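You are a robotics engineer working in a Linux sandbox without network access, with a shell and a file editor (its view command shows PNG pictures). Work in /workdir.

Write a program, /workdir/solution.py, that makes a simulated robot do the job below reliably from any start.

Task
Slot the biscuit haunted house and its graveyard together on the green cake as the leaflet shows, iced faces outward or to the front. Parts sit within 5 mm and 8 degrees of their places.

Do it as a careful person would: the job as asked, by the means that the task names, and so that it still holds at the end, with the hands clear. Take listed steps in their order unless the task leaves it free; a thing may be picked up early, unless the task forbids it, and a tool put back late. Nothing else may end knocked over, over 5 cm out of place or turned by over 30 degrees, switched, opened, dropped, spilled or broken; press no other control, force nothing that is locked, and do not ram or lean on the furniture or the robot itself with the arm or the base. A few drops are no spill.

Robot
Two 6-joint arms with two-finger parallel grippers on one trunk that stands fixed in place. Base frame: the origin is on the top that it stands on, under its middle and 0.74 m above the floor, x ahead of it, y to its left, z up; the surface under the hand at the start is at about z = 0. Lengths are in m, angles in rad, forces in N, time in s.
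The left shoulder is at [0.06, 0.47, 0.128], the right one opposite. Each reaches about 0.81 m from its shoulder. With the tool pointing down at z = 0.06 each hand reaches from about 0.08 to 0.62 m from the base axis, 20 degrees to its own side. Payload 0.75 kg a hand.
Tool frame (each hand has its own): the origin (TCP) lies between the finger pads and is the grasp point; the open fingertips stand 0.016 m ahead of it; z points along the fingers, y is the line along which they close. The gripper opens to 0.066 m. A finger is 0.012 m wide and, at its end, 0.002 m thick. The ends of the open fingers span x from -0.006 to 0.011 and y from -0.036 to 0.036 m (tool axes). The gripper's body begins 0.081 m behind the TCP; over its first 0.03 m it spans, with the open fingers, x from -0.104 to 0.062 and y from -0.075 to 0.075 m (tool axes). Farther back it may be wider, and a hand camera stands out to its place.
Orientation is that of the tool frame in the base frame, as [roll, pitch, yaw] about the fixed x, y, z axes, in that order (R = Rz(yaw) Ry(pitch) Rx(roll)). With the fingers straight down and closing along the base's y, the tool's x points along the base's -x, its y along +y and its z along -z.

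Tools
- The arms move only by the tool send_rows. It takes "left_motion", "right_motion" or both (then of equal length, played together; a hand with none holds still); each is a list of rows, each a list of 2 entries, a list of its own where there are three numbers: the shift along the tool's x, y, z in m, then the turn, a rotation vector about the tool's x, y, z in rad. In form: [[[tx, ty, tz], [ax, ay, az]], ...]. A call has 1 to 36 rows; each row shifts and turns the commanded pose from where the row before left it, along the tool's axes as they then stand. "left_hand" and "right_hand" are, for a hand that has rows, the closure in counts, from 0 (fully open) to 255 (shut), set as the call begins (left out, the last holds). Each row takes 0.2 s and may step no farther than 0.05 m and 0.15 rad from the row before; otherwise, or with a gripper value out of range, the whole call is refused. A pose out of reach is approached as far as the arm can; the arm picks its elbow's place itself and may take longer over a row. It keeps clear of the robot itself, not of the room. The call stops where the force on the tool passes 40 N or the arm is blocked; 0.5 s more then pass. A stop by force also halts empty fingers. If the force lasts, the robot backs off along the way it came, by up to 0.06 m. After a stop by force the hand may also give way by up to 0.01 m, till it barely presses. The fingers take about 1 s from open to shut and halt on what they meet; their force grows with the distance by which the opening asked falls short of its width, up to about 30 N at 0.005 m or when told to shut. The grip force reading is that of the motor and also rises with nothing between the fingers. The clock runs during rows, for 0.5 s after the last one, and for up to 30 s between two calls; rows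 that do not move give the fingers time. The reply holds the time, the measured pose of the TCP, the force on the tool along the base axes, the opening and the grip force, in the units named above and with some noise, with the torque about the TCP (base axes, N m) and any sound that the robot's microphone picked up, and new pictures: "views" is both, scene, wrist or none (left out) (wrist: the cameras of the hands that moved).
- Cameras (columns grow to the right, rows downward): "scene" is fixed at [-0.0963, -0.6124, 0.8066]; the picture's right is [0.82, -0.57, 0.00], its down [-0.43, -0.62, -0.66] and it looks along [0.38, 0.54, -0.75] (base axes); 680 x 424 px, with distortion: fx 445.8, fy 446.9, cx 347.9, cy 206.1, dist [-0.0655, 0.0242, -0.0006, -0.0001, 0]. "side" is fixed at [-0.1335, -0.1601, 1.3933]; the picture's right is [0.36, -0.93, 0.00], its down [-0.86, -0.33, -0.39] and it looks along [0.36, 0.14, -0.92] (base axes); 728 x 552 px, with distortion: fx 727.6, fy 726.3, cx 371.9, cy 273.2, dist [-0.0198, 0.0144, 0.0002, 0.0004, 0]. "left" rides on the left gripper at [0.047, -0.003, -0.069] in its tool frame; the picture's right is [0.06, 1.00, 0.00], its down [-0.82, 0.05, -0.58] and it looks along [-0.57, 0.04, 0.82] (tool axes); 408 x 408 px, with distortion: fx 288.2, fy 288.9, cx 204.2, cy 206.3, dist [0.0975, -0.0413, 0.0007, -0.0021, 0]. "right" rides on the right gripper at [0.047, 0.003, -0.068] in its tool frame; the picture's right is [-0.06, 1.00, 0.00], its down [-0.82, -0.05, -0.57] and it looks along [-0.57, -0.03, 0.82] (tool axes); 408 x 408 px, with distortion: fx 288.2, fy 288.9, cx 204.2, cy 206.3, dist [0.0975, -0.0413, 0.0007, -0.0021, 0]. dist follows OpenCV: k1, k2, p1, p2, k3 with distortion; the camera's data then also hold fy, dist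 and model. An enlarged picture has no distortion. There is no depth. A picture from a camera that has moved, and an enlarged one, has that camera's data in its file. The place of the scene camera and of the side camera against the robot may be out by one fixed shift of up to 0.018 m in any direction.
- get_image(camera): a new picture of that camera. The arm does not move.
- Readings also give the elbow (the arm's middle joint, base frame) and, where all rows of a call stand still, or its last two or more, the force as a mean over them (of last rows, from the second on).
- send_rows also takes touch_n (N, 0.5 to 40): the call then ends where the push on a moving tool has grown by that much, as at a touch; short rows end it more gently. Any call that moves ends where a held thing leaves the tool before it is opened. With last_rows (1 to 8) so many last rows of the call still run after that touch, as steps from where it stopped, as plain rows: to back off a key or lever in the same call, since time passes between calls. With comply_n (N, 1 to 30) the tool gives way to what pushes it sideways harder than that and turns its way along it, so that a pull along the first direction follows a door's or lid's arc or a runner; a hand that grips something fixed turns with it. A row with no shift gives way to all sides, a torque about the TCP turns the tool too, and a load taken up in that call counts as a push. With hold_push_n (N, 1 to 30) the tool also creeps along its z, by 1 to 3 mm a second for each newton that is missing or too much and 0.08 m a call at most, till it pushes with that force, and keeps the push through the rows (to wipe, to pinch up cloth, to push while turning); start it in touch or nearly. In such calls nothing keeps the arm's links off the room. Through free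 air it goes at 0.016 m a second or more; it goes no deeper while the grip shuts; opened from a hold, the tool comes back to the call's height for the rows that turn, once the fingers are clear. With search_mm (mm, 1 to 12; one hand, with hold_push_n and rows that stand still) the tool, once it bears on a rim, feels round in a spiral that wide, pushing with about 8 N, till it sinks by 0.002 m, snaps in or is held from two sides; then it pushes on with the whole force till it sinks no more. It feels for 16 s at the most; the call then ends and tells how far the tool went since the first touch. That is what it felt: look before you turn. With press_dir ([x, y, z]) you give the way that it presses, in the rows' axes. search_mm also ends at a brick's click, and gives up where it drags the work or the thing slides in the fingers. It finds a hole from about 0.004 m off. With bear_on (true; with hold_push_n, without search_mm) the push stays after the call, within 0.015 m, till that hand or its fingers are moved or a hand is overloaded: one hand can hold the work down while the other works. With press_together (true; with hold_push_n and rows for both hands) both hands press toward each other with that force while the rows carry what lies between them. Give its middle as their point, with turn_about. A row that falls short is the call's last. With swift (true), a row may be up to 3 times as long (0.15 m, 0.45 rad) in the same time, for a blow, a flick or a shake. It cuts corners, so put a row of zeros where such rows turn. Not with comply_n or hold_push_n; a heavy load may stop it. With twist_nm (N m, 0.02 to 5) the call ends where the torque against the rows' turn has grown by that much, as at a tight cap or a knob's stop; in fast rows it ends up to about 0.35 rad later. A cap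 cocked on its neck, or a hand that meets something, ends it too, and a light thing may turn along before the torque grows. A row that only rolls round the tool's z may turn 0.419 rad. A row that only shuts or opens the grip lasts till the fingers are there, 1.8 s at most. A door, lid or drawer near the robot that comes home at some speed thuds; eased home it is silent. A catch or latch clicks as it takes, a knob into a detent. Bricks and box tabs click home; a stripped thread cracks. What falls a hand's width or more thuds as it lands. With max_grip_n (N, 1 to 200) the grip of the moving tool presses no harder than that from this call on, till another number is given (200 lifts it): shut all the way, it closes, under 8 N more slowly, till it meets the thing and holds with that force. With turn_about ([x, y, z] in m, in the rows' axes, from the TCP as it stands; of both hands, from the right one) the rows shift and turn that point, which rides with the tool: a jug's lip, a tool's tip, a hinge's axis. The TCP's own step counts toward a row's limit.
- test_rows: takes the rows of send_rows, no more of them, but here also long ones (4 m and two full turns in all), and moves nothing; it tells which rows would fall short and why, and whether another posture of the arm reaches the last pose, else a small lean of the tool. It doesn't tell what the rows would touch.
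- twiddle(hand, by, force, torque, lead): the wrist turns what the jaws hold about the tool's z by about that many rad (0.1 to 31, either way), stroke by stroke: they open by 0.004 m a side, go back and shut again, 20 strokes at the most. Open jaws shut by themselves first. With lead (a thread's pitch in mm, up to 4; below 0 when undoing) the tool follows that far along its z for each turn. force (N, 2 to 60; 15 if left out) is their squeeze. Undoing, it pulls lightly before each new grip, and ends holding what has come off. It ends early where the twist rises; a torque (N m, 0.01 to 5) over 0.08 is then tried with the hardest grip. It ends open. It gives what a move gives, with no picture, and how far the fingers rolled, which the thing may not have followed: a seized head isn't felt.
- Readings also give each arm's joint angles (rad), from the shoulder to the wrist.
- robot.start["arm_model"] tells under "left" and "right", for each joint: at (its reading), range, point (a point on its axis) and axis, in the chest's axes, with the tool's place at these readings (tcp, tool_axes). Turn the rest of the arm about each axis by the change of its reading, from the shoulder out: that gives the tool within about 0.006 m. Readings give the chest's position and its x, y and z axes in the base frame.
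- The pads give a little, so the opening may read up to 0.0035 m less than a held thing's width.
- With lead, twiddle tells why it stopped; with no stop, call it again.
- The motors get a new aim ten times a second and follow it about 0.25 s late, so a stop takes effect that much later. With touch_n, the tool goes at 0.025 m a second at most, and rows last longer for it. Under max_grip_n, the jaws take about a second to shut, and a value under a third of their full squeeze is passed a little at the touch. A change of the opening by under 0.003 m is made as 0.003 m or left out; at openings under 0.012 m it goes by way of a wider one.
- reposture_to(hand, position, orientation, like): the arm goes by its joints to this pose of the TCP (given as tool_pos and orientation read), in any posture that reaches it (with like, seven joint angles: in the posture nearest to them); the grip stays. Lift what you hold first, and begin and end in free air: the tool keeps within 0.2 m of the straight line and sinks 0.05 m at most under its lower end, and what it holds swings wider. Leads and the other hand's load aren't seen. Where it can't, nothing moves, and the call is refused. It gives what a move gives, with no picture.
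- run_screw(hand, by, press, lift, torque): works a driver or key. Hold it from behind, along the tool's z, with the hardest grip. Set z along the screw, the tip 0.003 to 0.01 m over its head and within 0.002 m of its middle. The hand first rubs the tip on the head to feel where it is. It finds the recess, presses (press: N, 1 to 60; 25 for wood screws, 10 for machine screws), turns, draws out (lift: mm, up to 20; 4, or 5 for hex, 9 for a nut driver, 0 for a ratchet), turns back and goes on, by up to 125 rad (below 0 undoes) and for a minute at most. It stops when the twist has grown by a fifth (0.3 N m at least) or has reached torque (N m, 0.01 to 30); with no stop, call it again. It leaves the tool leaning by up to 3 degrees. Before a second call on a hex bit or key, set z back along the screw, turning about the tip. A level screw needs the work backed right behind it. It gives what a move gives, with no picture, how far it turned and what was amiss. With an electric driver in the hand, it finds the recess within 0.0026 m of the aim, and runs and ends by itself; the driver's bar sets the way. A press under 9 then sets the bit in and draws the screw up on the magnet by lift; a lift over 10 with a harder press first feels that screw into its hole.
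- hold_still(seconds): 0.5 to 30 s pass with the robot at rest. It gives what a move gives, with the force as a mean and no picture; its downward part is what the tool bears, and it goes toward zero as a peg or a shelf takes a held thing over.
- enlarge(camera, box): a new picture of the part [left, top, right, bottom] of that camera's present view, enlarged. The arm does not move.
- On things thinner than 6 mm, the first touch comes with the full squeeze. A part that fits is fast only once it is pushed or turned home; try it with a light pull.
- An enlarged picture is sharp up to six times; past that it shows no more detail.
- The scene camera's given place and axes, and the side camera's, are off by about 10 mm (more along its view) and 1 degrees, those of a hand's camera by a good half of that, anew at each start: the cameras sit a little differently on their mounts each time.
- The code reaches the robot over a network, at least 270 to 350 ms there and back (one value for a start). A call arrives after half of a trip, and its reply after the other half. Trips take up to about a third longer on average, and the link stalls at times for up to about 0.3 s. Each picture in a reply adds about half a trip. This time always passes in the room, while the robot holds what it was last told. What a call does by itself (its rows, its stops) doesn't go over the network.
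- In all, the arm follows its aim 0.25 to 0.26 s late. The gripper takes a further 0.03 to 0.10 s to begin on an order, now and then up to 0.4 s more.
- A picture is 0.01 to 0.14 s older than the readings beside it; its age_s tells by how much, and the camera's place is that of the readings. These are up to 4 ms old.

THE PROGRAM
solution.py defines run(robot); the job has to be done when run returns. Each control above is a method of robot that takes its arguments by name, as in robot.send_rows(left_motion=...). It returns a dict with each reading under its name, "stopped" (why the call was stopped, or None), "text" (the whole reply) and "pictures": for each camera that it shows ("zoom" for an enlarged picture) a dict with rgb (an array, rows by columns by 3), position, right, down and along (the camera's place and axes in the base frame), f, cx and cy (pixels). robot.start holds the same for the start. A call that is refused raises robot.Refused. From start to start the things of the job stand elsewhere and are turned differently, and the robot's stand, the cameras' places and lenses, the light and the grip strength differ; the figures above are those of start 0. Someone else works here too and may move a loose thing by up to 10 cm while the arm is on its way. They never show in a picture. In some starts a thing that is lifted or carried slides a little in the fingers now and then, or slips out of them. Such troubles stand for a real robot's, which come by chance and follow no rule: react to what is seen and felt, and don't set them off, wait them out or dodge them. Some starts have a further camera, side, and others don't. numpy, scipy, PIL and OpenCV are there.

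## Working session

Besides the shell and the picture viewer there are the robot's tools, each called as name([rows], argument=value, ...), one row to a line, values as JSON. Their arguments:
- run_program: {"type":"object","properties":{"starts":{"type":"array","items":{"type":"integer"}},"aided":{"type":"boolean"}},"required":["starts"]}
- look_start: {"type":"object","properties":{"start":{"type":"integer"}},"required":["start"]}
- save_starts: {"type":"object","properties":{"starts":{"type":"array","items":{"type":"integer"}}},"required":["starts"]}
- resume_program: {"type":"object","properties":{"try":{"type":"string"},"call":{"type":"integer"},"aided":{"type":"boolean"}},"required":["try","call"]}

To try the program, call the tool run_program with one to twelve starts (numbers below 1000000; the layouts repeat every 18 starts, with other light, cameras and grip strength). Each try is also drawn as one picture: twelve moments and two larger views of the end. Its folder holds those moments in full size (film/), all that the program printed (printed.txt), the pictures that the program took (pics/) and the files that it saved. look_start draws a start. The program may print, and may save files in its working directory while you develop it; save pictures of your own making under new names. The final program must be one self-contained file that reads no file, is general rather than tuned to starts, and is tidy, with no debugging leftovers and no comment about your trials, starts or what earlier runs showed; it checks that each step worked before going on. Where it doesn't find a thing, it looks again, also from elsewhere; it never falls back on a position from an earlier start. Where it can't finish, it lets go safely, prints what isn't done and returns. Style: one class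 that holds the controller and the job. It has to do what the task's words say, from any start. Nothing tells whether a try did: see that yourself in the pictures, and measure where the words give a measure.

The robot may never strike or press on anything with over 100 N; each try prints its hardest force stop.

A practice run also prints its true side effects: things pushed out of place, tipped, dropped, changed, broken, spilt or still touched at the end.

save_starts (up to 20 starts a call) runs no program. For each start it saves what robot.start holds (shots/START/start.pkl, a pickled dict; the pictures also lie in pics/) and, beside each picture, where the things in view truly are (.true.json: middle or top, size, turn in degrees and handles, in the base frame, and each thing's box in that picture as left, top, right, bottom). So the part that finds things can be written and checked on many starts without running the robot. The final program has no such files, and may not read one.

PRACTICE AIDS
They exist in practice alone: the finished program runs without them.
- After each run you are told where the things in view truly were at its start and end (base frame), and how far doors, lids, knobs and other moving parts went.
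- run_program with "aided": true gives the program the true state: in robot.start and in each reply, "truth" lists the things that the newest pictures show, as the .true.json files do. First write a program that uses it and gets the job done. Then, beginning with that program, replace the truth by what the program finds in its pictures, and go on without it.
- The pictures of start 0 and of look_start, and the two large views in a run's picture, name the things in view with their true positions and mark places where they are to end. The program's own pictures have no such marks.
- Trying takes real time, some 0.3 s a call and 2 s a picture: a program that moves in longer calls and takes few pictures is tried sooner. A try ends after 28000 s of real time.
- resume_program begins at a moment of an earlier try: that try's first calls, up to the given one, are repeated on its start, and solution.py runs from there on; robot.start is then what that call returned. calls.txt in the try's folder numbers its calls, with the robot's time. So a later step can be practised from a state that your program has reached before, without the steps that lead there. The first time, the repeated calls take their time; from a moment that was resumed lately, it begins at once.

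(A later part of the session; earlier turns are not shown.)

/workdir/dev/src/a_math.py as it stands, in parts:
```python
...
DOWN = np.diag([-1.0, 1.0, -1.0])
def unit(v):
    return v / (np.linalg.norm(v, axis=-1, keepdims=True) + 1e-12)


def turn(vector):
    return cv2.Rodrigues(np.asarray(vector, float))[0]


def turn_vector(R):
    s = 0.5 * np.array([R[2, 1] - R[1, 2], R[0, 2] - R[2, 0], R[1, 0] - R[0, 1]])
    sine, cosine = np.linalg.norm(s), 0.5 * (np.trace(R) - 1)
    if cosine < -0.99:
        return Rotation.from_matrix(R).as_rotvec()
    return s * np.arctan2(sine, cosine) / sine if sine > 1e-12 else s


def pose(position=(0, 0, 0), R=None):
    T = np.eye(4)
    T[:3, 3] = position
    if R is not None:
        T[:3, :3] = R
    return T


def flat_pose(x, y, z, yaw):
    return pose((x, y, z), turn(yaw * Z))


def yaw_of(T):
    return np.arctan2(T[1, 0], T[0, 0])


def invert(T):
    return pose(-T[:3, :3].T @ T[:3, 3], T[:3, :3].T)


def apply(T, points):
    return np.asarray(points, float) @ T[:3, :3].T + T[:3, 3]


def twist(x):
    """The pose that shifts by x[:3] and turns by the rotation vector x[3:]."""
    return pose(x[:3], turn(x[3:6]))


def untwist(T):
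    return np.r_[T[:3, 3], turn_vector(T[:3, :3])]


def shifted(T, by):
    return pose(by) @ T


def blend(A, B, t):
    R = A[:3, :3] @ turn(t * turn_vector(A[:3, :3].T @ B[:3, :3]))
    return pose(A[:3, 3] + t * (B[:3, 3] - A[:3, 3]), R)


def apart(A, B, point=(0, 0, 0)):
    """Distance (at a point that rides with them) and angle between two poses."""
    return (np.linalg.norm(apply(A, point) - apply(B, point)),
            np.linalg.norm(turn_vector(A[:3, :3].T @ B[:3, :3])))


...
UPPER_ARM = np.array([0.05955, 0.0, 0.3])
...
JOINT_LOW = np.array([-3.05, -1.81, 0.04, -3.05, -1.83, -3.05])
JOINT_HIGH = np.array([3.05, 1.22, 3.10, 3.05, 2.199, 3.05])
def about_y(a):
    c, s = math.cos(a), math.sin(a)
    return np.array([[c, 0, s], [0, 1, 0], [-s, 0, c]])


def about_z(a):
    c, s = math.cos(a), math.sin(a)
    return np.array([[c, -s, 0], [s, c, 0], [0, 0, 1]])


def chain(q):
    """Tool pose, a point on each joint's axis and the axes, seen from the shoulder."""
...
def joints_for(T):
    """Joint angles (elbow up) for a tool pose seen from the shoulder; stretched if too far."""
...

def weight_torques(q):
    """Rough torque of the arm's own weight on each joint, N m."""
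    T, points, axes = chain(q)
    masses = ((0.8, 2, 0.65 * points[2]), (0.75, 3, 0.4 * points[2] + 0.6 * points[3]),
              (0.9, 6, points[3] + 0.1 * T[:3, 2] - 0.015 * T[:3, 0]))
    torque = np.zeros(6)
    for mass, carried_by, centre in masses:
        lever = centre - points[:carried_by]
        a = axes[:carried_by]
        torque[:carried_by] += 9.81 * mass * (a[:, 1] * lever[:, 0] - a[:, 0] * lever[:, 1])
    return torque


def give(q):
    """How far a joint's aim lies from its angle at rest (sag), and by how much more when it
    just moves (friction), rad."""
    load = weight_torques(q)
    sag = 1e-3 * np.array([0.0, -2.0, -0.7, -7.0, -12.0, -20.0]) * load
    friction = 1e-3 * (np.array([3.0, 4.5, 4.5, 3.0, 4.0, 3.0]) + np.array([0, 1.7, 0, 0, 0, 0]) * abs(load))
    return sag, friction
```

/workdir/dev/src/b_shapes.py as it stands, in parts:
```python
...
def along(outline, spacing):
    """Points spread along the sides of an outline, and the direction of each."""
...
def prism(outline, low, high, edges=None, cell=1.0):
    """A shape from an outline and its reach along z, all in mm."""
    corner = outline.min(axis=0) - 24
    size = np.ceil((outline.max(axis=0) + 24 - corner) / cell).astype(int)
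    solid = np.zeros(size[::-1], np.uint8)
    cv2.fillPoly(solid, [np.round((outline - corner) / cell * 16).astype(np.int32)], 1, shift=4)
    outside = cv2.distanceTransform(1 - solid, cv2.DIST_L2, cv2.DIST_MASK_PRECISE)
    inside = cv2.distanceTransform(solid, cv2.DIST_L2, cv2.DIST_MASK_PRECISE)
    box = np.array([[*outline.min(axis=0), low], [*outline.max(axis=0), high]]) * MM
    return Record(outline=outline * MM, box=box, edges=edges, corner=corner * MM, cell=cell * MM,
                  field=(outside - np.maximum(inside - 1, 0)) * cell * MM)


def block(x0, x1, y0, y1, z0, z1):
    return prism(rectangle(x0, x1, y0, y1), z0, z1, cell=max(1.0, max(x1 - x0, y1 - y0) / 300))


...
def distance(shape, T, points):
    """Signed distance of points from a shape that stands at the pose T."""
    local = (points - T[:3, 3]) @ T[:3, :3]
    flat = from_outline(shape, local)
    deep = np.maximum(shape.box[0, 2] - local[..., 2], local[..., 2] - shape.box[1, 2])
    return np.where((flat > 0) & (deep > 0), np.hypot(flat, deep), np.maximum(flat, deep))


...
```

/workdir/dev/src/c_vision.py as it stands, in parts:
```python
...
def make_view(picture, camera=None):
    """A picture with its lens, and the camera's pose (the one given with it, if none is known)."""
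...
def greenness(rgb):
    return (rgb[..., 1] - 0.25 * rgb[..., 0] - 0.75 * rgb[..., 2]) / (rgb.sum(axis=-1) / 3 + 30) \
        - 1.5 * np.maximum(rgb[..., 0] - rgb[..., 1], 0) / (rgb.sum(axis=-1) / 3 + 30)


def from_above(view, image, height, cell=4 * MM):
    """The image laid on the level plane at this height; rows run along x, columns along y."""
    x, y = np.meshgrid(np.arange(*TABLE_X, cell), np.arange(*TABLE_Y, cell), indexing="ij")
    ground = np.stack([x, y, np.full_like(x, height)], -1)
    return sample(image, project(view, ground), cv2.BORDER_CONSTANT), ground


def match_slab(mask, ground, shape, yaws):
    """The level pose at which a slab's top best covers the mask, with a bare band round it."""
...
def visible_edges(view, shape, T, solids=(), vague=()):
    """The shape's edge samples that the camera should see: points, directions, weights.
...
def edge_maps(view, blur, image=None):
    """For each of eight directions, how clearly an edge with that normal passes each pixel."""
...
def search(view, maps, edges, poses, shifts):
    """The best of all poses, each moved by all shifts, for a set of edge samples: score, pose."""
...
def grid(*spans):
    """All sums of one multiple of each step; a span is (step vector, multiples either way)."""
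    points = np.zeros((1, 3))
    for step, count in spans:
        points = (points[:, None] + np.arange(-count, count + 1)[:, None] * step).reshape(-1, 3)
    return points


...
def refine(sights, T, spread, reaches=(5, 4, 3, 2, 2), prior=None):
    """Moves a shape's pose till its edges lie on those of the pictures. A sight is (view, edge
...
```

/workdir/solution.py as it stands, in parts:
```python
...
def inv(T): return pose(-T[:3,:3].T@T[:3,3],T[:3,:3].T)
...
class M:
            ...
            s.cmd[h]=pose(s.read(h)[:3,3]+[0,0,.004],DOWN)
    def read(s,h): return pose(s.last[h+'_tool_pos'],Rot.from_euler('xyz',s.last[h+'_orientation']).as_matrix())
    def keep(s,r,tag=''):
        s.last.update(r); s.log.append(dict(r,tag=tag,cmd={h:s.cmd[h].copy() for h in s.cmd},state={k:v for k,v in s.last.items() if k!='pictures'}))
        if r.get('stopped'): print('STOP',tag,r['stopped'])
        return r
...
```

```bash
cd /workdir/dev; python -c "
import pickle
for s in (0,2,9):
  st=pickle.load(open(f'../shots/{s}/start.pkl','rb'))
  if s==0: print(st['arm_model']['left'])
  print(st['chest position'],st['chest axes'],st['left_joint angles'],st['right_joint angles'])
"; cat kin2.py | head -30
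```

```text
{'at': [0.62273, 0.11606, 0.0, 1.4673, 0.0, 1.57115, 0.62081], 'range': [[-3.05433, 3.05433], [-1.81514, 1.22173], [0.0, 0.0], [0.03491, 3.10669], [-3.05433, 3.05433], [-1.8326, 2.19911], [-3.05433, 3.05433]], 'point': [[0.06, 0.47, -0.048], [0.06, 0.47, 0.0], [0.06, 0.47, 0.0], [0.1363, 0.4152, 0.2911], [0.2987, 0.2986, 0.2886], [0.3799, 0.2403, 0.2874], [0.3788, 0.2411, 0.1826]], 'axis': [[0.0, 0.0, -1.0], [0.5833, 0.8123, 0.0], [0.0, 0.0, 0.0], [0.5833, 0.8123, 0.0], [-0.8122, 0.5832, 0.0125], [0.5833, 0.8123, -0.0001], [0.0106, -0.0075, 0.9999]], 'slides': [False, False, False, False, False, False, False], 'tcp': [0.3779, 0.2418, 0.0876], 'tool_axes': [[-1.0, 0.0011, 0.0098], [0.0012, 1.0, 0.0075], [-0.0098, 0.0075, -0.9999]]}
[-0.0, 0.0, 0.1282] [[1.0, 0.0, 0.0], [0.0, 1.0, 0.0], [0.0, 0.0, 1.0]] [0.623, 0.115, 0.0, 1.468, 0.0, 1.571, 0.621] [0.909, 0.314, 0.0, 1.189, 0.0, 1.651, 0.908]
[-0.0, -0.0001, 0.128] [[1.0, 0.0, 0.0], [0.0, 1.0, 0.0], [0.0, 0.0, 1.0]] [0.518, -0.22, 0.0, 1.475, 0.0, 1.895, 0.517] [1.117, 0.75, 0.0, 0.461, 0.002, 1.946, 1.115]
[-0.0, -0.0, 0.1282] [[1.0, 0.0004, 0.0], [-0.0004, 1.0, 0.0], [0.0, 0.0, 1.0]] [0.731, 0.216, 0.0, 1.33, 0.0, 1.607, 0.73] [0.909, 0.321, 0.0, 1.108, 0.0, 1.724, 0.904]
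from kin import *
for s in O:
    A={}
    for h in XC:
        V=[v for v in O[s] if v[0]==h and v[4]=='view']
        Xr=[inv(rd(v[3],h))@v[1] for v in V];X=pose(np.mean([x[:3,3] for x in Xr],0),Rot.from_matrix([x[:3,:3] for x in Xr]).mean().as_matrix())
        A[h]=(V,X,[ik(h,v[1]@inv(X)) for v in V])
    def err(x):
        C=pose(np.array([.387,.04,.022])+x[:3],rv([0,0,x[3]]));o=[]
        for k,h in enumerate(A):
            V,X,Q=A[h];y=x[5+15*k:20+15*k]
            for v,q in zip(V,Q):
                a=inv(C)@pose(y[12:15],np.eye(3))@fk(h,q+y[:6])@upd(X,y[6:12]);b=v[2].copy();b[:3,3]*=1+x[4]
                o.append(np.r_[(a@[0,0,.25,1]-b@[0,0,.25,1])[:3],lg(a[:3,:3]@b[:3,:3].T)])
        return np.array(o)
    for sb in(1e-5,.005):
      for ss in(1e-6,.1):
        f=lambda x:np.r_[(err(x)*np.r_[[4e3]*3,[1000]*3]).ravel(),x/np.r_[.1,.1,.01,.3,ss,np.tile(np.r_[[.05]*6,[.005]*3,[.01]*3,[sb]*3],2)]]
        r=least_squares(f,np.zeros(35),x_scale=.001,loss='soft_l1');e=err(r.x);x=r.x*1e3
        print(s,'rms',e[:,:3].std(0)*1e3,np.degrees(e[:,3:].std(0)),'cake',x[:5],'base',x[17:20],x[32:35])
    print(x[5:17],x[20:32])
```

```bash
cd /workdir/dev/src; python - <<'EOF'
s=open('b_shapes.py').read()
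s=s.replace('''    return Record(outline=outline * MM, box=box, edges=edges, corner=corner * MM, cell=cell * MM,
                  field=(outside - np.maximum(inside - 1, 0)) * cell * MM)
''','''    ring = np.vstack([outline, along(outline, 6 * cell)[0]])
    skin = [np.c_[ring, np.full(len(ring), z)] for z in (low, high)]
    skin += [np.c_[outline, np.full(len(outline), z)] for z in np.arange(low, high, 8 * cell)[1:]]
    return Record(outline=outline * MM, box=box, edges=edges, corner=corner * MM, cell=cell * MM,
                  field=(outside - np.maximum(inside - 1, 0)) * cell * MM, skin=np.vstack(skin) * MM,
                  middle=box.mean(axis=0), radius=np.linalg.norm(box[1] - box[0]) / 2)
''')
s=s.replace("cell=max(1.0, max(x1 - x0, y1 - y0) / 300))","cell=max(1.0, max(x1 - x0, y1 - y0, z1 - z0) / 150))")
s+='''

def room_between(moving, fixed, enough):
    """The least distance between two lists of (shape, pose), if it is less than enough."""
    middles = np.array([apply(T, shape.middle) for shape, T in moving])
    radii = np.array([shape.radius for shape, _ in moving])
    least = enough
    for other, U in fixed:
        for k in np.flatnonzero(distance(other, U, middles) - radii < least):
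            shape, T = moving[k]
            relative = invert(U) @ T
            least = min(least, distance(other, np.eye(4), apply(relative, shape.skin)).min(),
                        distance(shape, relative, other.skin).min())
    return least
'''
open('b_shapes.py','w').write(s)
s=open('a_math.py').read()
s=s.replace('''def weight_torques(q):''','''def jacobian(q, point=(0, 0, 0)):
    """How a point that rides with the tool moves, and how the tool turns, with each joint."""
    T, points, axes = chain(q)
    return np.vstack([np.cross(axes, apply(T, point) - points).T, axes.T])


def within_reach(q, spare=0.04):
    """Whether joint angles keep off the stops, the stretched elbow and the straight wrist."""
    return bool(np.all(q > JOINT_LOW + spare) and np.all(q < JOINT_HIGH - spare)
                and q[2] > 0.45 + spare and q[4] > 0.2 + spare)


def eased(count):
    """Shares of a way, in steps that begin and end gently."""
    t = np.arange(1, count + 1) / count
    return t - 0.8 * np.sin(2 * math.pi * t) / (2 * math.pi)


def weight_torques(q):''')
open('a_math.py','w').write(s)
EOF
cat > e_hand.py <<'EOF'


# ---------------------------------------------------------------- the robot's own shape (mm)

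HAND_BLOCKS = [block(-104, 62, -75, 75, -111, -81), block(-45, 40, -45, 45, -230, -111),
               block(-104, -45, -28, 28, -150, -111), block(25, 70, -22, 22, -81, -58)]
FINGER_BLOCKS = [block(-20, 20, 0, 20, -81, -30), block(-8, 12, 0, 8, -30, 16)]
LINK = block(-35, 35, -35, 35, 0, 310)
PEDESTAL = block(-150, 80, -80, 80, -128, 30)
MIRROR = np.diag([1.0, -1.0, 1.0, 1.0])


def hand_solids(T, gap):
    fingers = [T @ side @ pose(gap / 2 * Y) for side in (np.eye(4), MIRROR)]
    return [(b, T) for b in HAND_BLOCKS] + [(b, F) for b in FINGER_BLOCKS for F in fingers]


def link_solids(shoulder, q):
    R = about_z(q[0]) @ about_y(q[1])
    lean = about_y(math.atan2(UPPER_ARM[0], UPPER_ARM[2]))
    return [(LINK, pose(shoulder, R @ lean)), (LINK, pose(shoulder + R @ UPPER_ARM, R @ about_y(q[2])))]
EOF
cat > m_motion.py <<'EOF'


class Builder:
    """Controls both arms and builds the house."""

    def __init__(self, robot):
        self.robot = robot
        self.arms = self.left, self.right = [self.new_arm(name) for name in ("left", "right")]
        self.cake = None
        self.sightings = []

    # ------------------------------------------------------------ arms: state

    def new_arm(self, name):
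        """An arm's state. Its errors are the joints' offsets, the camera's and the shoulder's."""
        start = self.robot.start
        shoulder = np.add(start["chest position"], start["arm_model"][name]["point"][1])
        side = np.sign(shoulder[1])
        arm = Record(name=name, side=side, shoulder=shoulder, errors=np.zeros(15), load=None,
                     signs=np.array([-side, 1, 1, -side, 1, -side]))
        self.read(arm, start)
        arm.aim = arm.joints + give(arm.joints)[0]
        arm.mount = invert(self.read_tool(arm, arm.joints)) @ make_view(start["pictures"][name]).pose
        return arm

    def read(self, arm, reply):
        """Takes the joint angles from a reply, sharpened by the finer reading of the tool."""
        q = np.delete(reply[arm.name + "_joint angles"], 2) * arm.signs
        T = self.read_tool(arm, q)
        R = Rotation.from_euler("xyz", reply[arm.name + "_orientation"]).as_matrix()
        miss = np.r_[reply[arm.name + "_tool_pos"] - T[:3, 3], turn_vector(R @ T[:3, :3].T)]
        J, weight = jacobian(q), np.repeat([50.0, 0.4], 3)
        arm.joints = q + np.linalg.solve(J.T @ (weight[:, None] * J) + np.eye(6), J.T @ (weight * miss))
        arm.gap = reply[arm.name + "_finger_gap"]

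    def other(self, arm):
        return self.right if arm is self.left else self.left

    def read_tool(self, arm, q):
        return shifted(chain(q)[0], arm.shoulder)

    def tool(self, arm, q=None):
        """Where the tool truly is, now or at these joint readings."""
        q = arm.joints if q is None else q
        return shifted(chain(q + arm.errors[:6])[0], arm.shoulder + arm.errors[12:])

    def mount(self, arm):
        return arm.mount @ twist(arm.errors[6:12])

    def joints(self, arm, T):
        """The joint readings at which the tool is truly at this pose."""
        return joints_for(shifted(T, -arm.shoulder - arm.errors[12:])) - arm.errors[:6]

    # ------------------------------------------------------------ arms: moving

    def send(self, arm, aims, **options):
        """Sends rows that lead the arm's aim through these joint angles; False if it stopped."""
        rows, reached = [], []
        for aim in aims:
            before = reached[-1] if reached else arm.aim
            far, turned = apart(chain(before)[0], chain(aim)[0])
            count = 1 + int(max(far / 0.046, turned / 0.138))
            for k in range(count):
                a, b = [before + (aim - before) * (k + n) / count for n in (0, 1)]
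                step = untwist(invert(chain(a)[0]) @ chain(b)[0]).round(7)
                rows.append([step[:3].tolist(), step[3:].tolist()])
                reached.append(b)
        for first in range(0, len(rows), 36):
            reply = self.robot.send_rows(**{arm.name + "_motion": rows[first:first + 36]}, **options)
            for each in self.arms:
                self.read(each, reply)
            arm.aim = reached[min(first + 36, len(rows)) - 1]
            if reply["stopped"] or "out of reach" in reply["text"]:
                self.note("stop", arm.name, reply["stopped"], reply["text"][-300:])
                arm.aim = arm.joints + give(arm.joints)[0]
                return False
        return True

    def follow(self, arm, path, learn=0.6, **options):
        """Moves through joint angles, leading each joint by its sag and friction, then lets the
        aim rest where the joints hold still. What is missed corrects the reckoned aim."""
        aims, way, before = [], np.zeros(6), arm.joints
        for q in path:
            sag, friction = give(q)
            way = np.where(abs(q - before) > 1e-5, np.sign(q - before), way)
            aims.append(q + sag + way * friction)
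            before = q
        done = self.send(arm, aims + [aims[-1]] * 2 + [path[-1] + sag], **options)
        if done:
            arm.aim = arm.aim - learn * (path[-1] - arm.joints)
        return done

    def joint_path(self, start, goal):
        far, turned = apart(chain(start)[0], chain(goal)[0])
        count = 2 + int(1.8 * max(far / 0.04, turned / 0.13, abs(goal - start).max() / 0.13))
        return [start + (goal - start) * t for t in eased(count)]

    def straight_path(self, arm, start, goal, step=0.02):
        far, turned = apart(start, goal)
        count = 1 + int(1.8 * max(far / step, turned / (4 * step)))
        return [self.joints(arm, blend(start, goal, t)) for t in eased(count)]

    def slide(self, arm, goal, step=0.02, **options):
        """Moves the tool straight to a pose."""
        return self.follow(arm, self.straight_path(arm, self.tool(arm), goal, step), **options)

    def settle(self, arm, goal, point=(0, 0, 0), within=(0.4, 0.4, 1.0, 8, 8, 8), tries=10):
        """Nudges the fewest joints, again and again, till a point that rides with the tool is at
        its goal within so many mm along, and mrad about, the base's axes."""
        scale = np.array(within) * MM
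        for attempt in range(tries + 1):
            T = self.tool(arm)
            miss = np.r_[apply(goal, point) - apply(T, point), turn_vector(goal[:3, :3] @ T[:3, :3].T)] / scale
            self.note("settle", arm.name, attempt, miss * within)
            if abs(miss).max() < 1 or attempt == tries:
                return abs(miss).max() < 1
            J = jacobian(arm.joints + arm.errors[:6], point) / scale[:, None]
            risk = ((J * NUDGE_NOISE) ** 2).sum(axis=0)
            options = []
            for chosen in JOINT_SETS:
                nudge = np.linalg.lstsq(J * chosen, miss, rcond=1e-9)[0] * chosen
                options.append((((miss - J @ nudge) ** 2).sum() + risk @ chosen, nudge))
            self.follow(arm, [arm.joints + min(options, key=lambda option: option[0])[1]])

    def set_fingers(self, arm, gap, force=200, rows=5):
        """Opens the fingers to a gap; with none, shuts them with this force."""
        counts = int(round(np.interp(gap, FINGER_GAPS, FINGER_COUNTS)))
        self.send(arm, [arm.aim] * rows, max_grip_n=force, **{arm.name + "_hand": counts})

    # ------------------------------------------------------------ arms: looking and calibrating

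    def look(self, arm, box=None):
        """A picture from the hand's camera (enlarged, with a box), with the camera's true pose."""
        if box is None:
            picture = self.robot.get_image(camera=arm.name)["pictures"][arm.name]
        else:
            picture = self.robot.enlarge(camera=arm.name, box=[int(v) for v in box])["pictures"]["zoom"]
        view = make_view(picture)
        view.arm, view.joints = arm, arm.joints
        view.creep = invert(self.read_tool(arm, arm.joints) @ arm.mount) @ view.pose
        view.pose = self.tool(arm) @ self.mount(arm) @ view.creep
        return view

    def calibrate(self):
        """Fits both arms' errors and the cake's pose to all sightings of the cake."""
        spread = np.r_[ARM_SPREAD, ARM_SPREAD, 0.1, 0.1, 0.002, 0.3]
        for _ in range(6):
            known = np.r_[self.left.errors, self.right.errors, 0, 0, self.cake[2, 3] - CAKE_TOP, 0]
            H, g = np.diag(spread ** -2.0), known / spread ** 2
            for seen in self.sightings:
                arm = seen.arm
                camera = self.tool(arm, seen.joints) @ self.mount(arm) @ seen.creep
                miss = untwist(invert(self.cake @ seen.camera) @ camera)
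                to_camera = np.kron(np.eye(2), camera[:3, :3].T)
                J, first = np.zeros((6, 34)), 0 if arm is self.left else 15
                J[:, first:first + 6] = to_camera @ jacobian(seen.joints + arm.errors[:6], self.mount(arm)[:3, 3])
                J[:, first + 6:first + 12] = np.eye(6)
                J[:, first + 12:first + 15] = to_camera[:, :3]
                J[:, 30:33] = -to_camera[:, :3]
                J[:, 33] = -to_camera @ np.r_[np.cross(Z, camera[:3, 3] - self.cake[:3, 3]), Z]
                seen.misfit = math.sqrt(miss @ seen.weight @ miss / 6)
                weight = seen.weight / (1 + (seen.misfit / 2) ** 2) ** (0.5 if seen.misfit < 1e9 else 1)
                H, g = H + J.T @ weight @ J, g + J.T @ weight @ miss
            step = -np.linalg.solve(H, g)
            self.left.errors, self.right.errors = self.left.errors + step[:15], self.right.errors + step[15:30]
            self.cake = flat_pose(*(self.cake[:3, 3] + step[30:33]), yaw_of(self.cake) + step[33])

    def add_sighting(self, view, fit):
        """Keeps where a picture puts its camera relative to the cake, and how surely."""
        camera = invert(fit.pose) @ view.pose
        R, p = camera[:3, :3], camera[:3, 3]
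        to_cake = np.block([[R, np.cross(np.eye(3), p) @ R], [np.zeros((3, 3)), R]])
        covariance = 3 * np.linalg.inv(to_cake.T @ fit.information @ to_cake) + np.diag(VIEW_SPREAD ** 2)
        self.sightings.append(Record(arm=view.arm, joints=view.joints, creep=view.creep, camera=camera,
                                     weight=np.linalg.inv(covariance)))
        self.calibrate()

    def fit_cake(self, view, T, solids=(), vague=(), reaches=(6, 5, 4, 3, 2, 2)):
        for _ in range(2):
            edges = visible_edges(view, CAKE, T, solids, vague)
            fit = refine([(view, edges)], T, [0.02] * 3 + [0.1] * 3, reaches)
            T, reaches = fit.pose, (3, 2, 2)
        return fit

    def find_cake(self, view, near=None):
        """Finds the cake in a hand's picture, though the camera's pose is only roughly known."""
        green = np.clip(greenness(view.rgb), 0, 0.4)
        if near is None:
            mask, ground = from_above(view, (green > 0.22).astype(np.float32), CAKE_TOP)
            cover, near = match_slab(mask, ground, CAKE, np.arange(-30, 31, 3) * DEG)
            if cover < 0.3:
                return None
        vague = hand_solids(view.pose @ invert(self.mount(view.arm)), view.arm.gap)[-4:]
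        about = pose(CAKE_MIDDLE)
        poses = [near @ about @ flat_pose(0, 0, z, yaw) @ invert(about)
                 for yaw in np.arange(-15, 16, 2.5) * DEG for z in (-0.02, 0, 0.02)]
        _, T = search(view, edge_maps(view, 2.5, green), visible_edges(view, CAKE, near), poses,
                      grid((4 * MM * X, 15), (4 * MM * Y, 15)))
        fit = self.fit_cake(view, T, vague=vague, reaches=(9, 7, 5, 4, 3, 2))
        self.note("cake", view.arm.name, round(fit.support, 2), fit.count, untwist(invert(near) @ fit.pose) * 1e3)
        return fit if fit.support > 0.6 and fit.count > 120 else None

    def eye_pose(self, arm, eye, target, roll):
        """The tool pose from which the camera, at the eye, looks at the target."""
        ahead = unit(target - eye)
        right = unit(np.cross(Z, ahead))
        R = np.array([right, np.cross(ahead, right), ahead]).T @ about_z(roll)
        return pose(eye, R) @ invert(self.mount(arm))
EOF
cat >> a_math.py <<'EOF'


JOINT_SETS = np.array([[(k >> bit) & 1 for bit in range(6)] for k in range(1, 64)], float)
NUDGE_NOISE = 1e-3 * np.array([0.4, 1.5, 1.0, 0.5, 0.5, 0.5])
ARM_SPREAD = np.array([0.02, 0.02, 0.02, 0.06, 0.06, 0.06] + [0.005] * 6 + [0.002] * 3)
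VIEW_SPREAD = np.array([0.2 * MM] * 3 + [0.0006] * 3)
FINGER_GAPS, FINGER_COUNTS = (0.0, 0.066), (255, 0)
EOF
cd ..; cat > build.sh <<'EOF'
#!/bin/bash
# usage: build.sh [experiment.py]  -> /workdir/solution.py
cd /workdir/dev
cat src/*.py > /workdir/solution.py
if [ -n "$1" ]; then cat dbg.py "$@" >> /workdir/solution.py; fi
python -m py_compile /workdir/solution.py && wc -l /workdir/solution.py
EOF
chmod +x build.sh
cat > dbg.py <<'EOF'


# ======== development only
import pickle, traceback, time
np.set_printoptions(precision=2, suppress=True, linewidth=200)
_LOG = open('log.txt', 'w')
KEEP = []
def _note(self, *a):
    print(getattr(self, 'calls', 0), *[round(float(x), 4) if isinstance(x, (float, np.floating)) else x for x in a], file=_LOG, flush=True)
Builder.note = _note
class Spy:
    def __init__(s, robot):
        s.r = robot; s.start = robot.start; s.Refused = robot.Refused; s.n = 0; s.last = dict(robot.start); s.b = None; s.pics = 0
    def __getattr__(s, name):
        def call(**k):
            r = getattr(s.r, name)(**k); s.n += 1; s.last.update(r)
            if r.get('pictures'): s.pics += 1
            if s.b is not None: s.b.calls = s.n
            return r
        return call
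def keep(tag, view=None, **k):
    d = dict(tag=tag, **k)
    if view is not None:
        d['view'] = Record(**{a: (b.astype(np.uint8) if a == 'rgb' else b.name if a == 'arm' else b) for a, b in vars(view).items() if a not in ('tones', 'maps')})
    pickle.dump(d, _KEEP); _KEEP.flush()
_KEEP = open('keep.pkl', 'wb')
def make(robot):
    spy = Spy(robot); b = Builder(spy); spy.b = b; return b
def tl(p, yaw=0, pitch=0, roll=0):
    return pose(p, turn(yaw * DEG * Z) @ DOWN @ about_y(pitch * DEG) @ turn(roll * DEG * X))
EOF
cat >> lib.py <<'EOF'
def kept(run):
    out=[]
    with open(glob.glob(f'/workdir/runs/{run}*/keep.pkl')[0],'rb') as f:
        while True:
            try: d=pickle.load(f)
            except Exception: break
            if 'view' in d: d['view'].rgb=d['view'].rgb.astype(np.float32)
            out.append(d)
    return out
EOF
cat > x_cal.py <<'EOF'
def jgo(b, arm, T):
    q = b.joints(arm, T)
    assert within_reach(q, 0), ('unreachable', arm.name, T[:3, 3], q)
    return b.follow(arm, b.joint_path(arm.joints, q))
def park(b, arm):
    T = b.tool(arm)
    if T[2, 3] < 0.2: b.slide(arm, shifted(T, (0.22 - T[2, 3]) * Z))
    jgo(b, arm, tl((0.26, arm.side * 0.42, 0.25), 0, 0))
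def cal(b, n=7):
    v = make_view(b.robot.start['pictures']['scene'])
    m, g = from_above(v, (greenness(v.rgb) > .22).astype(np.float32), CAKE_TOP)
    b.cake = match_slab(m, g, CAKE, np.arange(-30, 31, 3) * DEG)[1]
    for arm in b.arms: park(b, arm)
    for arm in b.arms:
        seen = []
        for k in range(n):
            target = apply(b.cake, CAKE_MIDDLE); C = []
            for az in np.arange(-90, 91, 15) * DEG:
                for el in np.array([40, 55, 70, 85]) * DEG:
                    for roll in np.arange(-120, 121, 30) * DEG:
                        for d in (0.28, 0.34):
                            eye = target + d * np.array([-math.cos(el) * math.cos(az), math.cos(el) * math.sin(az), math.sin(el)])
                            T = b.eye_pose(arm, eye, target, roll); q = b.joints(arm, T)
                            if not within_reach(q, .15) or abs(q[3]) > 1.3: continue
                            P = np.vstack([apply(U, s.box[[0, 1, 0, 1, 0, 1, 0, 1], 0][:, None] * X + s.box[[0, 0, 1, 1, 0, 0, 1, 1], 1][:, None] * Y + s.box[[0, 0, 0, 0, 1, 1, 1, 1], 2][:, None] * Z) for s, U in hand_solids(T, .066)])
                            if P[:, 2].min() < .19 or P[:, 0].max() > target[0] + .09 or P[:, 0].min() < .08 or (P[:, 1] * arm.side).min() < -.2: continue
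                            C.append(q)
            C = np.array(C); w = np.array([3, 2, 2, 1.5, 1.5, .7])
            if seen: q = C[np.argmax(np.min(np.linalg.norm((C[:, None] - np.array(seen)) * w, axis=2), 1))]
            else: q = C[np.argmin(np.linalg.norm((C - C.mean(0)) * w, axis=1))]
            seen.append(q)
            b.follow(arm, b.joint_path(arm.joints, q))
            b.note('miss', (q - arm.joints) * 1e3, len(C))
            v = b.look(arm); fit = b.find_cake(v, b.cake if k else None)
            keep('cal', v, fit=fit, cake=b.cake)
            if fit is not None:
                if not b.sightings: b.cake = flat_pose(*fit.pose[:2, 3], CAKE_TOP, yaw_of(fit.pose))
                b.add_sighting(v, fit)
                b.note('errors', arm.errors * 1e3, b.cake[:3, 3] * 1e3, yaw_of(b.cake) / DEG, np.array([s.misfit for s in b.sightings]))
        park(b, arm)
EOF
cat > x1.py <<'EOF'
def run(robot):
    b = make(robot); cal(b)
    rng = np.random.default_rng(1)
    for arm in b.arms:
        for k in range(10):
            while True:
                T = b.cake @ tl((rng.uniform(-.13, 0), rng.uniform(-.15, .06), rng.uniform(.12, .15)), rng.choice([-90, 0, 90]) , 0)
                if within_reach(b.joints(arm, T)): break
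            jgo(b, arm, shifted(T, .08 * Z)); b.slide(arm, T)
            b.settle(arm, T, (0, 0, .08))
            A = b.tool(arm); b.slide(arm, shifted(A, -.006 * Z), step=.006); B = b.tool(arm)
            b.slide(arm, shifted(A, -.014 * Z), step=.006); C = b.tool(arm)
            b.note('down', arm.joints[2], (apply(B, (0, 0, .08)) - apply(A, (0, 0, .08))) * 1e3, (apply(C, (0, 0, .08)) - apply(A, (0, 0, .08))) * 1e3)
            v = b.look(arm); fit = b.fit_cake(v, b.cake, vague=hand_solids(b.tool(arm), arm.gap)[-4:])
            b.note('check', fit.support, fit.count, (apply(invert(fit.pose), apply(C, (0, 0, .08))) - apply(invert(b.cake), apply(C, (0, 0, .08)))) * 1e3)
            keep('check', v, fit=fit, cake=b.cake)
            b.slide(arm, shifted(T, .08 * Z))
        for c in (0, 40, 80, 120, 160, 200, 220, 240, 255, 0):
            b.send(arm, [arm.aim] * 6, **{arm.name + '_hand': c}); b.note('gap', c, arm.gap)
        park(b, arm)
EOF
./build.sh x_cal.py x1.py
```

```text
820 /workdir/solution.py
```

run_program(starts=[2,5])

```text
start 2: the program crashed; ended at 438 s after 155 calls; force stops 0; side effects: none; picture: runs/009_start2/film.png
truly, at the start (base frame, m): gingerbread house front middle [0.415, 0.509, 0.078], turned -95.0 degrees; gingerbread side wall middle [0.271, 0.585, 0.047], turned -95.0 degrees; gingerbread side wall middle [0.26, 0.461, 0.047], turned -95.0 degrees; split tree biscuit middle [0.346, 0.576, 0.057], turned -95.0 degrees; pointed tree biscuit middle [0.335, 0.457, 0.055], turned -95.0 degrees; ghost biscuit middle [0.188, 0.438, 0.041], turned -95.0 degrees; gravestone biscuit middle [0.205, 0.625, 0.035], turned -95.0 degrees; gravestone biscuit middle [0.199, 0.563, 0.035], turned -95.0 degrees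; gravestone biscuit middle [0.194, 0.501, 0.035], turned -95.0 degrees; plain gingerbread gable middle [0.341, -0.196, 0.078], turned -87.0 degrees; bat biscuit middle [0.176, -0.204, 0.041], turned -87.0 degrees; roof biscuit middle [0.231, -0.201, 0.053], turned -87.0 degrees; roof biscuit middle [0.286, -0.199, 0.053], turned -87.0 degrees; sugar pumpkin middle [0.552, -0.148, 0.023], turned 56.0 degrees; fence biscuit middle [0.118, -0.121, 0.032], turned -87.0 degrees; fence biscuit middle [0.122, -0.214, 0.032], turned -87.0 degrees
truly, at the end (base frame, m): gingerbread house front middle [0.415, 0.509, 0.078], turned -95.0 degrees; gingerbread side wall middle [0.271, 0.585, 0.047], turned -95.0 degrees; gingerbread side wall middle [0.26, 0.461, 0.047], turned -95.0 degrees; split tree biscuit middle [0.346, 0.576, 0.057], turned -95.0 degrees; pointed tree biscuit middle [0.335, 0.457, 0.055], turned -95.0 degrees; ghost biscuit middle [0.188, 0.438, 0.041], turned -95.0 degrees; gravestone biscuit middle [0.205, 0.625, 0.035], turned -95.0 degrees; gravestone biscuit middle [0.199, 0.563, 0.035], turned -95.0 degrees; gravestone biscuit middle [0.194, 0.501, 0.035], turned -95.0 degrees; plain gingerbread gable middle [0.341, -0.196, 0.078], turned -87.0 degrees; bat biscuit middle [0.176, -0.204, 0.041], turned -87.0 degrees; roof biscuit middle [0.231, -0.201, 0.053], turned -87.0 degrees; roof biscuit middle [0.286, -0.199, 0.053], turned -87.0 degrees; sugar pumpkin middle [0.552, -0.148, 0.023], turned 56.0 degrees; fence biscuit middle [0.118, -0.121, 0.032], turned -87.0 degrees; fence biscuit middle [0.122, -0.214, 0.032], turned -87.0 degrees
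Traceback (most recent call last):
  File "solution.py", line 809, in run
    jgo(b, arm, shifted(T, .08 * Z)); b.slide(arm, T)
    ~~~^^^^^^^^^^^^^^^^^^^^^^^^^^^^^
  File "solution.py", line 763, in jgo
    assert within_reach(q, 0), ('unreachable', arm.name, T[:3, 3], q)
           ~~~~~~~~~~~~^^^^^^
AssertionError: ('unreachable', 'right', array([0.24, 0.05, 0.24]), array([ 1.27,  0.86,  0.2 , -0.05,  2.06,  1.27]))

start 5: the program crashed; ended at 200 s after 48 calls; force stops 0; side effects: none; picture: runs/009_start5/film.png
truly, at the start (base frame, m): gingerbread house front middle [0.469, 0.375, 0.078], turned -86.0 degrees; gingerbread side wall middle [0.315, 0.426, 0.047], turned -86.0 degrees; gingerbread side wall middle [0.324, 0.303, 0.047], turned -86.0 degrees; split tree biscuit middle [0.39, 0.43, 0.057], turned -86.0 degrees; pointed tree biscuit middle [0.399, 0.31, 0.055], turned -86.0 degrees; ghost biscuit middle [0.257, 0.268, 0.041], turned -86.0 degrees; gravestone biscuit middle [0.243, 0.455, 0.035], turned -86.0 degrees; gravestone biscuit middle [0.247, 0.393, 0.035], turned -86.0 degrees; gravestone biscuit middle [0.252, 0.332, 0.035], turned -86.0 degrees; plain gingerbread gable middle [0.431, -0.323, 0.078], turned -87.0 degrees; bat biscuit middle [0.266, -0.332, 0.041], turned -87.0 degrees; roof biscuit middle [0.321, -0.329, 0.053], turned -87.0 degrees; roof biscuit middle [0.376, -0.326, 0.053], turned -87.0 degrees; sugar pumpkin middle [0.562, -0.306, 0.023], turned 15.0 degrees; fence biscuit middle [0.206, -0.25, 0.032], turned -87.0 degrees; fence biscuit middle [0.211, -0.343, 0.032], turned -87.0 degrees
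truly, at the end (base frame, m): gingerbread house front middle [0.469, 0.375, 0.078], turned -86.0 degrees; gingerbread side wall middle [0.315, 0.426, 0.047], turned -86.0 degrees; gingerbread side wall middle [0.324, 0.303, 0.047], turned -86.0 degrees; split tree biscuit middle [0.39, 0.43, 0.057], turned -86.0 degrees; pointed tree biscuit middle [0.399, 0.31, 0.055], turned -86.0 degrees; ghost biscuit middle [0.257, 0.268, 0.041], turned -86.0 degrees; gravestone biscuit middle [0.243, 0.455, 0.035], turned -86.0 degrees; gravestone biscuit middle [0.247, 0.393, 0.035], turned -86.0 degrees; gravestone biscuit middle [0.252, 0.332, 0.035], turned -86.0 degrees; plain gingerbread gable middle [0.431, -0.323, 0.078], turned -87.0 degrees; bat biscuit middle [0.266, -0.332, 0.041], turned -87.0 degrees; roof biscuit middle [0.321, -0.329, 0.053], turned -87.0 degrees; roof biscuit middle [0.376, -0.326, 0.053], turned -87.0 degrees; sugar pumpkin middle [0.562, -0.306, 0.023], turned 15.0 degrees; fence biscuit middle [0.206, -0.25, 0.032], turned -87.0 degrees; fence biscuit middle [0.211, -0.343, 0.032], turned -87.0 degrees
Traceback (most recent call last):
  File "solution.py", line 809, in run
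    jgo(b, arm, shifted(T, .08 * Z)); b.slide(arm, T)
    ~~~^^^^^^^^^^^^^^^^^^^^^^^^^^^^^
  File "solution.py", line 763, in jgo
    assert within_reach(q, 0), ('unreachable', arm.name, T[:3, 3], q)
           ~~~~~~~~~~~~^^^^^^
AssertionError: ('unreachable', 'left', array([ 0.29, -0.02,  0.25]), array([-1.13,  0.84,  0.19,  0.02,  2.11, -2.69]))
```

```bash
cd /workdir/runs; head -50 009_start5/log.txt | cut -c1-230; echo; grep -v "miss\|cake" 009_start2/log.txt | sed -n '7p;14,200p' | cut -c1-220
```

```text
3 miss [ 3.12 -0.62 -0.6  -5.36  2.68  2.94] 110
4 cake left 0.96 344 [  1.19  -2.36   2.05  23.48  -8.1  -10.59]
4 errors [  0.     2.38   1.04 -17.84 -20.34   0.01   0.01  -0.4    0.56  -0.06  -0.13  -0.09   0.     0.    -0.11] [378.12  37.37  21.11] -0.6713 [0.01]
5 miss [-1.74 -6.46  0.52 -7.65  4.53  4.64] 109
6 cake left 0.97 397 [  4.82   2.05   0.58  -3.65 -11.89  -4.7 ]
6 errors [ -0.02   5.17  -8.63 -22.31  -6.63   0.87   2.41   1.11   2.65  -5.19  -0.25  -0.32   0.    -0.    -0.36] [379.91  37.12  21.36] -0.7613 [0.41 0.25]
7 miss [ 1.94  0.26  0.18 -2.57 -2.69 -1.93] 112
8 cake left 0.98 375 [-1.23  3.   -2.44 -1.41 10.31  0.58]
8 errors [ -0.31   1.38  -0.71 -18.41 -10.5   -3.91   2.9    1.37   0.35  -3.03  -3.25  -2.5   -0.     0.    -0.64] [379.54  40.13  21.64] -0.5239 [0.73 0.61 0.47]
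11 miss [-0.63 -2.57 -5.95  5.75 11.16 -7.58] 113
12 cake left 0.98 350 [ 0.44 -0.13  1.01  0.63 -0.68  3.13]
12 errors [  0.3   -2.23   1.66 -18.9   -8.7   -4.49   2.97   1.66   0.16  -2.53  -2.88  -2.24   0.    -0.    -1.09] [379.15  41.35  22.09] -0.4208 [0.85 0.71 0.58 0.48]
13 miss [-1.8   3.44 -3.34  3.12 -0.63  1.17] 114
14 cake left 0.98 394 [ 0.58  0.31 -0.68 -1.86 -0.35  1.48]
14 errors [  0.14  -4.59   3.62 -20.33  -8.06  -3.24   3.12   1.42   0.44  -3.02  -2.49  -1.97  -0.     0.    -1.02] [378.52  41.63  22.02] -0.478 [0.98 0.67 0.72 0.43 0.46]
15 miss [ 1.11 -5.56  0.23  4.28 -2.59 -2.42] 114
16 cake left 0.98 361 [-0.38  0.73 -0.22  3.9   0.33  1.06]
16 errors [  0.25  -5.49   3.63 -21.48  -7.3   -1.88   3.27   1.49   0.48  -3.    -2.56  -2.03   0.     0.    -1.15] [378.16  41.68  22.15] -0.5295 [0.97 0.65 0.82 0.56 0.49 0.52]
18 miss [ 4.45  2.33 -2.29 -6.95  0.44  4.17] 114
19 cake left 0.98 341 [-0.05  0.23  0.1   1.26 -5.52 -0.27]
19 errors [  0.4   -5.43   3.55 -21.59  -7.19  -2.37   3.23   1.39   0.34  -3.36  -2.53  -2.    -0.    -0.    -1.19] [378.13  41.81  22.19] -0.5009 [0.99 0.62 0.86 0.6  0.47 0.53 0.6 ]
22 miss [-0.24 -1.41 -4.65  1.2   0.6  -0.56] 114
23 cake right 0.95 348 [ -2.15   4.96  -0.17 -37.76 -53.88  10.77]
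23 errors [-18.1  -16.23   4.11  62.93   3.94  -4.89  -4.38  -3.38  -1.31  -0.25   0.7    0.7    0.08  -0.89  -0.17] [382.5   46.1   22.31] 0.0845 [0.98 0.63 0.86 0.58 0.48 0.52 0.6  0.19]
25 miss [-3.44  0.38 -8.99  5.07  3.59 -1.08] 110
26 cake right 0.96 345 [-8.56  4.12 -4.93  9.03  7.64  5.49]
26 errors [-20.1  -23.79  14.67  55.88   6.41  -2.9   -1.04  -4.43  -2.33  -1.06   5.12   3.64   0.15   0.11   0.18] [380.52  43.61  22.08] -0.1381 [0.99 0.61 0.86 0.6  0.46 0.53 0.6  0.62 0.26]
27 miss [  0.98   0.19  -2.69   5.74   4.71 -10.19] 113
28 cake right 0.95 390 [-2.01  2.25 -1.58 -1.67 -5.09  0.54]
28 errors [-20.29 -10.95   3.39  57.28   6.93  -0.55   0.16  -4.15  -5.33  -0.65   4.75   3.33   0.16  -1.17   0.38] [380.16  44.67  22.01] -0.2291 [0.98 0.64 0.86 0.58 0.48 0.52 0.6  1.07 0.36 0.38]
30 miss [-2.88  4.41 -5.16  0.49  2.06 -0.31] 108
31 cake right 0.97 400 [ 0.03  0.42 -0.78 -4.87 -0.32 -0.96]
31 errors [-19.88 -10.92   2.91  57.35   6.53  -0.12   0.12  -3.69  -5.5    0.51   5.22   3.66   0.17  -1.43   0.23] [380.08  44.89  22.1 ] -0.2488 [0.98 0.64 0.86 0.58 0.49 0.52 0.6  1.16 0.39 0.35 0.62]
32 miss [ 0.93  0.11  6.74  0.94 -9.63  3.18] 108
33 cake right 0.97 352 [ 0.13  0.5   0.43 -0.49 -1.19  0.57]
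33 errors [-19.63  -9.99   1.82  57.12   6.48   0.14   0.17  -3.66  -5.19   0.84   4.99   3.52   0.16  -1.63   0.37] [380.26  45.22  22.03] -0.2324 [0.98 0.65 0.86 0.58 0.49 0.52 0.6  1.13 0.62 0.4  0.59 0.4 ]
34 miss [ 0.47 -7.3  -9.27 -0.36  9.05  1.37] 108
35 cake right 0.96 341 [ -0.41   0.06  -0.44  -1.38 -10.42  -1.32]
35 errors [-20.71 -11.47   3.12  58.96   7.13   0.03   0.5   -3.37  -5.62   1.2    3.97   2.81   0.18  -1.46   0.2 ] [379.85  44.76  22.12] -0.2781 [0.98 0.64 0.86 0.58 0.49 0.52 0.6  1.29 0.73 0.53 0.51 0.57 1.08]
38 miss [-2.81 -2.78  5.16  4.08 -2.54  3.39] 108
39 cake right 0.96 373 [ 0.35 -0.46 -0.76 -0.65 -0.08 -1.3 ]
39 errors [-19.94 -10.     2.16  57.99   6.8    0.82   0.65  -3.24  -5.64   1.77   3.87   2.72   0.17  -1.59   0.45] [379.97  44.98  21.99] -0.2679 [0.98 0.65 0.86 0.58 0.49 0.52 0.6  1.36 0.68 0.61 0.44 0.6  1.13 0.6 ]
43 settle left 0 [-0.95  0.67  0.02  1.36  0.57 -3.54]
44 settle left 1 [-0.32 -0.02  0.5  -1.39 -1.21  1.98]
46 down 1.3929 [-0.85  0.88 -5.75] [ -0.7    0.74 -13.99]
47 check 0.9399 98 [ 1.09  0.26 -0.49]

20 errors [  0.23   4.49  -5.1   73.06   8.05 -34.17   0.79  -3.75  -3.85   7.77   0.69   0.12   0.     0.    -0.76] [336.07 203.49  21.76] 1.166 [1.14 0.9  1.04 1.33 1.27 1.45 1.11]
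38 errors [-23.67  -2.92  -1.03  48.75  27.62 -32.83   1.85  -7.55 -11.42  -0.49   4.6    2.91   0.45   0.88  -0.08] [330.63 197.55  21.8 ] 0.1241 [1.14 0.9  1.05 1.32 1.27 1.44 1.11 0.49 0.62 0.68 0.7  0.33 0.83 0.64]
42 settle left 0 [-2.04  1.04 -0.62 -1.24 -0.15  1.89]
43 settle left 1 [-0.43  0.73  1.57 -1.22 -1.44  2.03]
44 settle left 2 [ 1.17 -0.35  0.64 -2.02 -4.77 -1.22]
45 settle left 3 [-0.51  0.18 -1.2   2.32  3.61 -1.72]
46 settle left 4 [ 0.53 -0.99 -0.88 -3.45  1.12 -0.45]
47 settle left 5 [-0.73  0.95 -0.62  4.65  5.35  0.64]
48 settle left 6 [ 0.76 -0.9  -0.44 -3.31  0.71 -0.25]
49 settle left 7 [ 0.67 -0.22 -0.55 -0.5   0.13 -0.59]
50 settle left 8 [-0.32  0.46  1.31 -0.91  0.51  0.85]
51 settle left 9 [-0.72 -0.44  1.11 -2.82  1.31  0.34]
52 settle left 10 [ 0.26 -0.41  0.98 -2.5  -2.05 -0.29]
54 down 2.0512 [ 0.52 -1.55 -3.82] [ -0.3    1.27 -13.31]
55 check 0.6595 130 [0.62 0.17 0.24]
58 settle left 0 [-1.93  2.82 -1.31  6.04  3.38 -0.59]
59 settle left 1 [-0.68  1.51  0.42  3.13 -0.02  6.31]
60 settle left 2 [ 0.46  0.23  0.32 -1.97 -3.68 -0.53]
61 settle left 3 [ 0.43  0.29  0.11 -1.97 -3.65 -0.53]
62 settle left 4 [-0.87 -0.46  0.07 -6.56  4.87 -1.38]
63 settle left 5 [ 1.08  0.37  0.11 -2.84 -3.31 -1.79]
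64 settle left 6 [-1.05 -0.85  0.34 -2.75 -3.53 -1.56]
65 settle left 7 [-0.21 -0.32  0.34 -2.74 -3.37 -2.04]
67 down 1.7126 [-0.75  0.28 -6.21] [ -0.5    0.63 -12.95]
68 check 0.8278 258 [ 0.6   0.09 -0.27]
71 settle left 0 [-1.15  1.1  -2.44 10.07  6.68 -1.82]
72 settle left 1 [ 0.91 -0.49 -1.11  2.61 -1.99 -2.6 ]
73 settle left 2 [-0.67  0.33  0.56  2.91  2.1  -1.8 ]
74 settle left 3 [ 0.18 -0.01  0.48  2.09 -0.5   3.63]
76 down 1.8401 [-0.94 -0.39 -5.21] [ -0.67   0.03 -13.6 ]
77 check 0.6668 234 [ 0.41  0.56 -1.16]
80 settle left 0 [-1.06  1.28 -1.42  3.3   0.17 -0.09]
81 settle left 1 [ 0.3  -0.75  0.29 -2.92 -3.99 -0.05]
82 settle left 2 [-0.55 -0.64  0.04 -2.94 -0.29 -0.5 ]
83 settle left 3 [-0.74  1.22  0.09  3.77  0.31  0.4 ]
84 settle left 4 [-0.67  1.13  0.26  4.05  0.7   0.51]
85 settle left 5 [ 0.45 -1.3   0.2  -4.78 -2.9   1.04]
86 settle left 6 [-0.02  0.28  0.08  1.57 -1.38  0.97]
88 down 1.5797 [ 0.16 -0.4  -4.89] [ -0.33   0.39 -13.36]
89 check 0.7395 261 [ 0.46  0.03 -0.01]
92 settle left 0 [-1.7  -1.1  -1.72  1.09  2.44 -3.8 ]
93 settle left 1 [-0.45 -0.01 -1.31  2.9   1.1  -3.3 ]
94 settle left 2 [ 0.15 -0.39  0.53 -2.07 -0.99  0.12]
96 down 1.7855 [-0.14 -0.44 -7.22] [ -0.35  -1.5  -12.44]
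97 check 0.7447 258 [ 0.83 -0.62  0.06]
100 settle left 0 [-1.43  1.91 -2.31  8.1   1.62  5.2 ]
101 settle left 1 [-0.81  0.3  -0.72  3.49 -0.27 -3.84]
102 settle left 2 [ 0.48 -0.56 -0.63 -1.39 -0.26 -1.65]
103 settle left 3 [ 0.07 -0.11 -0.57 -0.16  1.83  0.9 ]
105 down 1.6183 [ 0.08 -0.81 -6.39] [ -0.91   1.77 -14.14]
106 check 0.7099 246 [ 0.37 -0.58 -0.86]
109 settle left 0 [-1.39 -0.06 -1.6   3.16  3.47 -0.91]
110 settle left 1 [ 0.76  0.07 -1.4  -0.31  1.16 -0.95]
111 settle left 2 [-1.24 -0.8   0.1  -2.74  0.43  0.81]
112 settle left 3 [ 0.85  0.53  0.22 -1.8   0.48  0.37]
113 settle left 4 [ 0.76  0.53  0.22 -1.76  0.59  0.26]
114 settle left 5 [ 0.78  0.39  0.26 -1.53  0.51  1.48]
115 settle left 6 [ 0.02 -0.35  0.37 -1.98  0.62  1.13]
117 down 1.7591 [ 0.12 -0.26 -5.38] [  0.02   0.74 -14.36]
118 check 0.7374 243 [ 0.23  0.02 -1.92]
121 settle left 0 [-0.98  1.78 -0.5   3.63  2.71 -0.24]
122 settle left 1 [-0.17 -0.04 -0.61 -2.71 -0.23 -1.6 ]
124 down 1.7125 [ 0.52 -1.45 -4.97] [  1.14   1.02 -13.27]
125 check 0.7533 217 [ 0.94 -0.22  0.29]
129 settle left 0 [-1.68  2.33 -2.47  9.13  6.62 -1.01]
130 settle left 1 [ 0.29 -0.51 -1.73 -0.75 -1.61  1.36]
131 settle left 2 [-0.04 -0.28 -0.05 -5.13 -2.37 -5.54]
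133 down 2.1259 [-0.43 -1.03 -5.46] [  0.44   1.26 -14.2 ]
134 check 0.7572 313 [-0.77 -1.14 -1.35]
137 settle left 0 [ 1.12  2.43 -1.34  5.67  1.95 -2.45]
138 settle left 1 [-0.28 -0.44 -1.54  0.73  0.76 -1.38]
139 settle left 2 [-0.56 -0.3   0.01 -1.15 -1.31  2.63]
140 settle left 3 [-0.29 -0.15  0.19 -0.35 -1.1   1.29]
142 down 1.8762 [ 0.84 -1.47 -6.21] [  0.33   0.24 -13.83]
143 check 0.6782 305 [-0.56 -0.91  0.54]
145 gap 0 0.066
146 gap 40 0.0559
147 gap 80 0.0451
148 gap 120 0.035
149 gap 160 0.025
150 gap 200 0.0139
151 gap 220 0.0101
152 gap 240 0.0041
153 gap 255 0.0
154 gap 0 0.066
```

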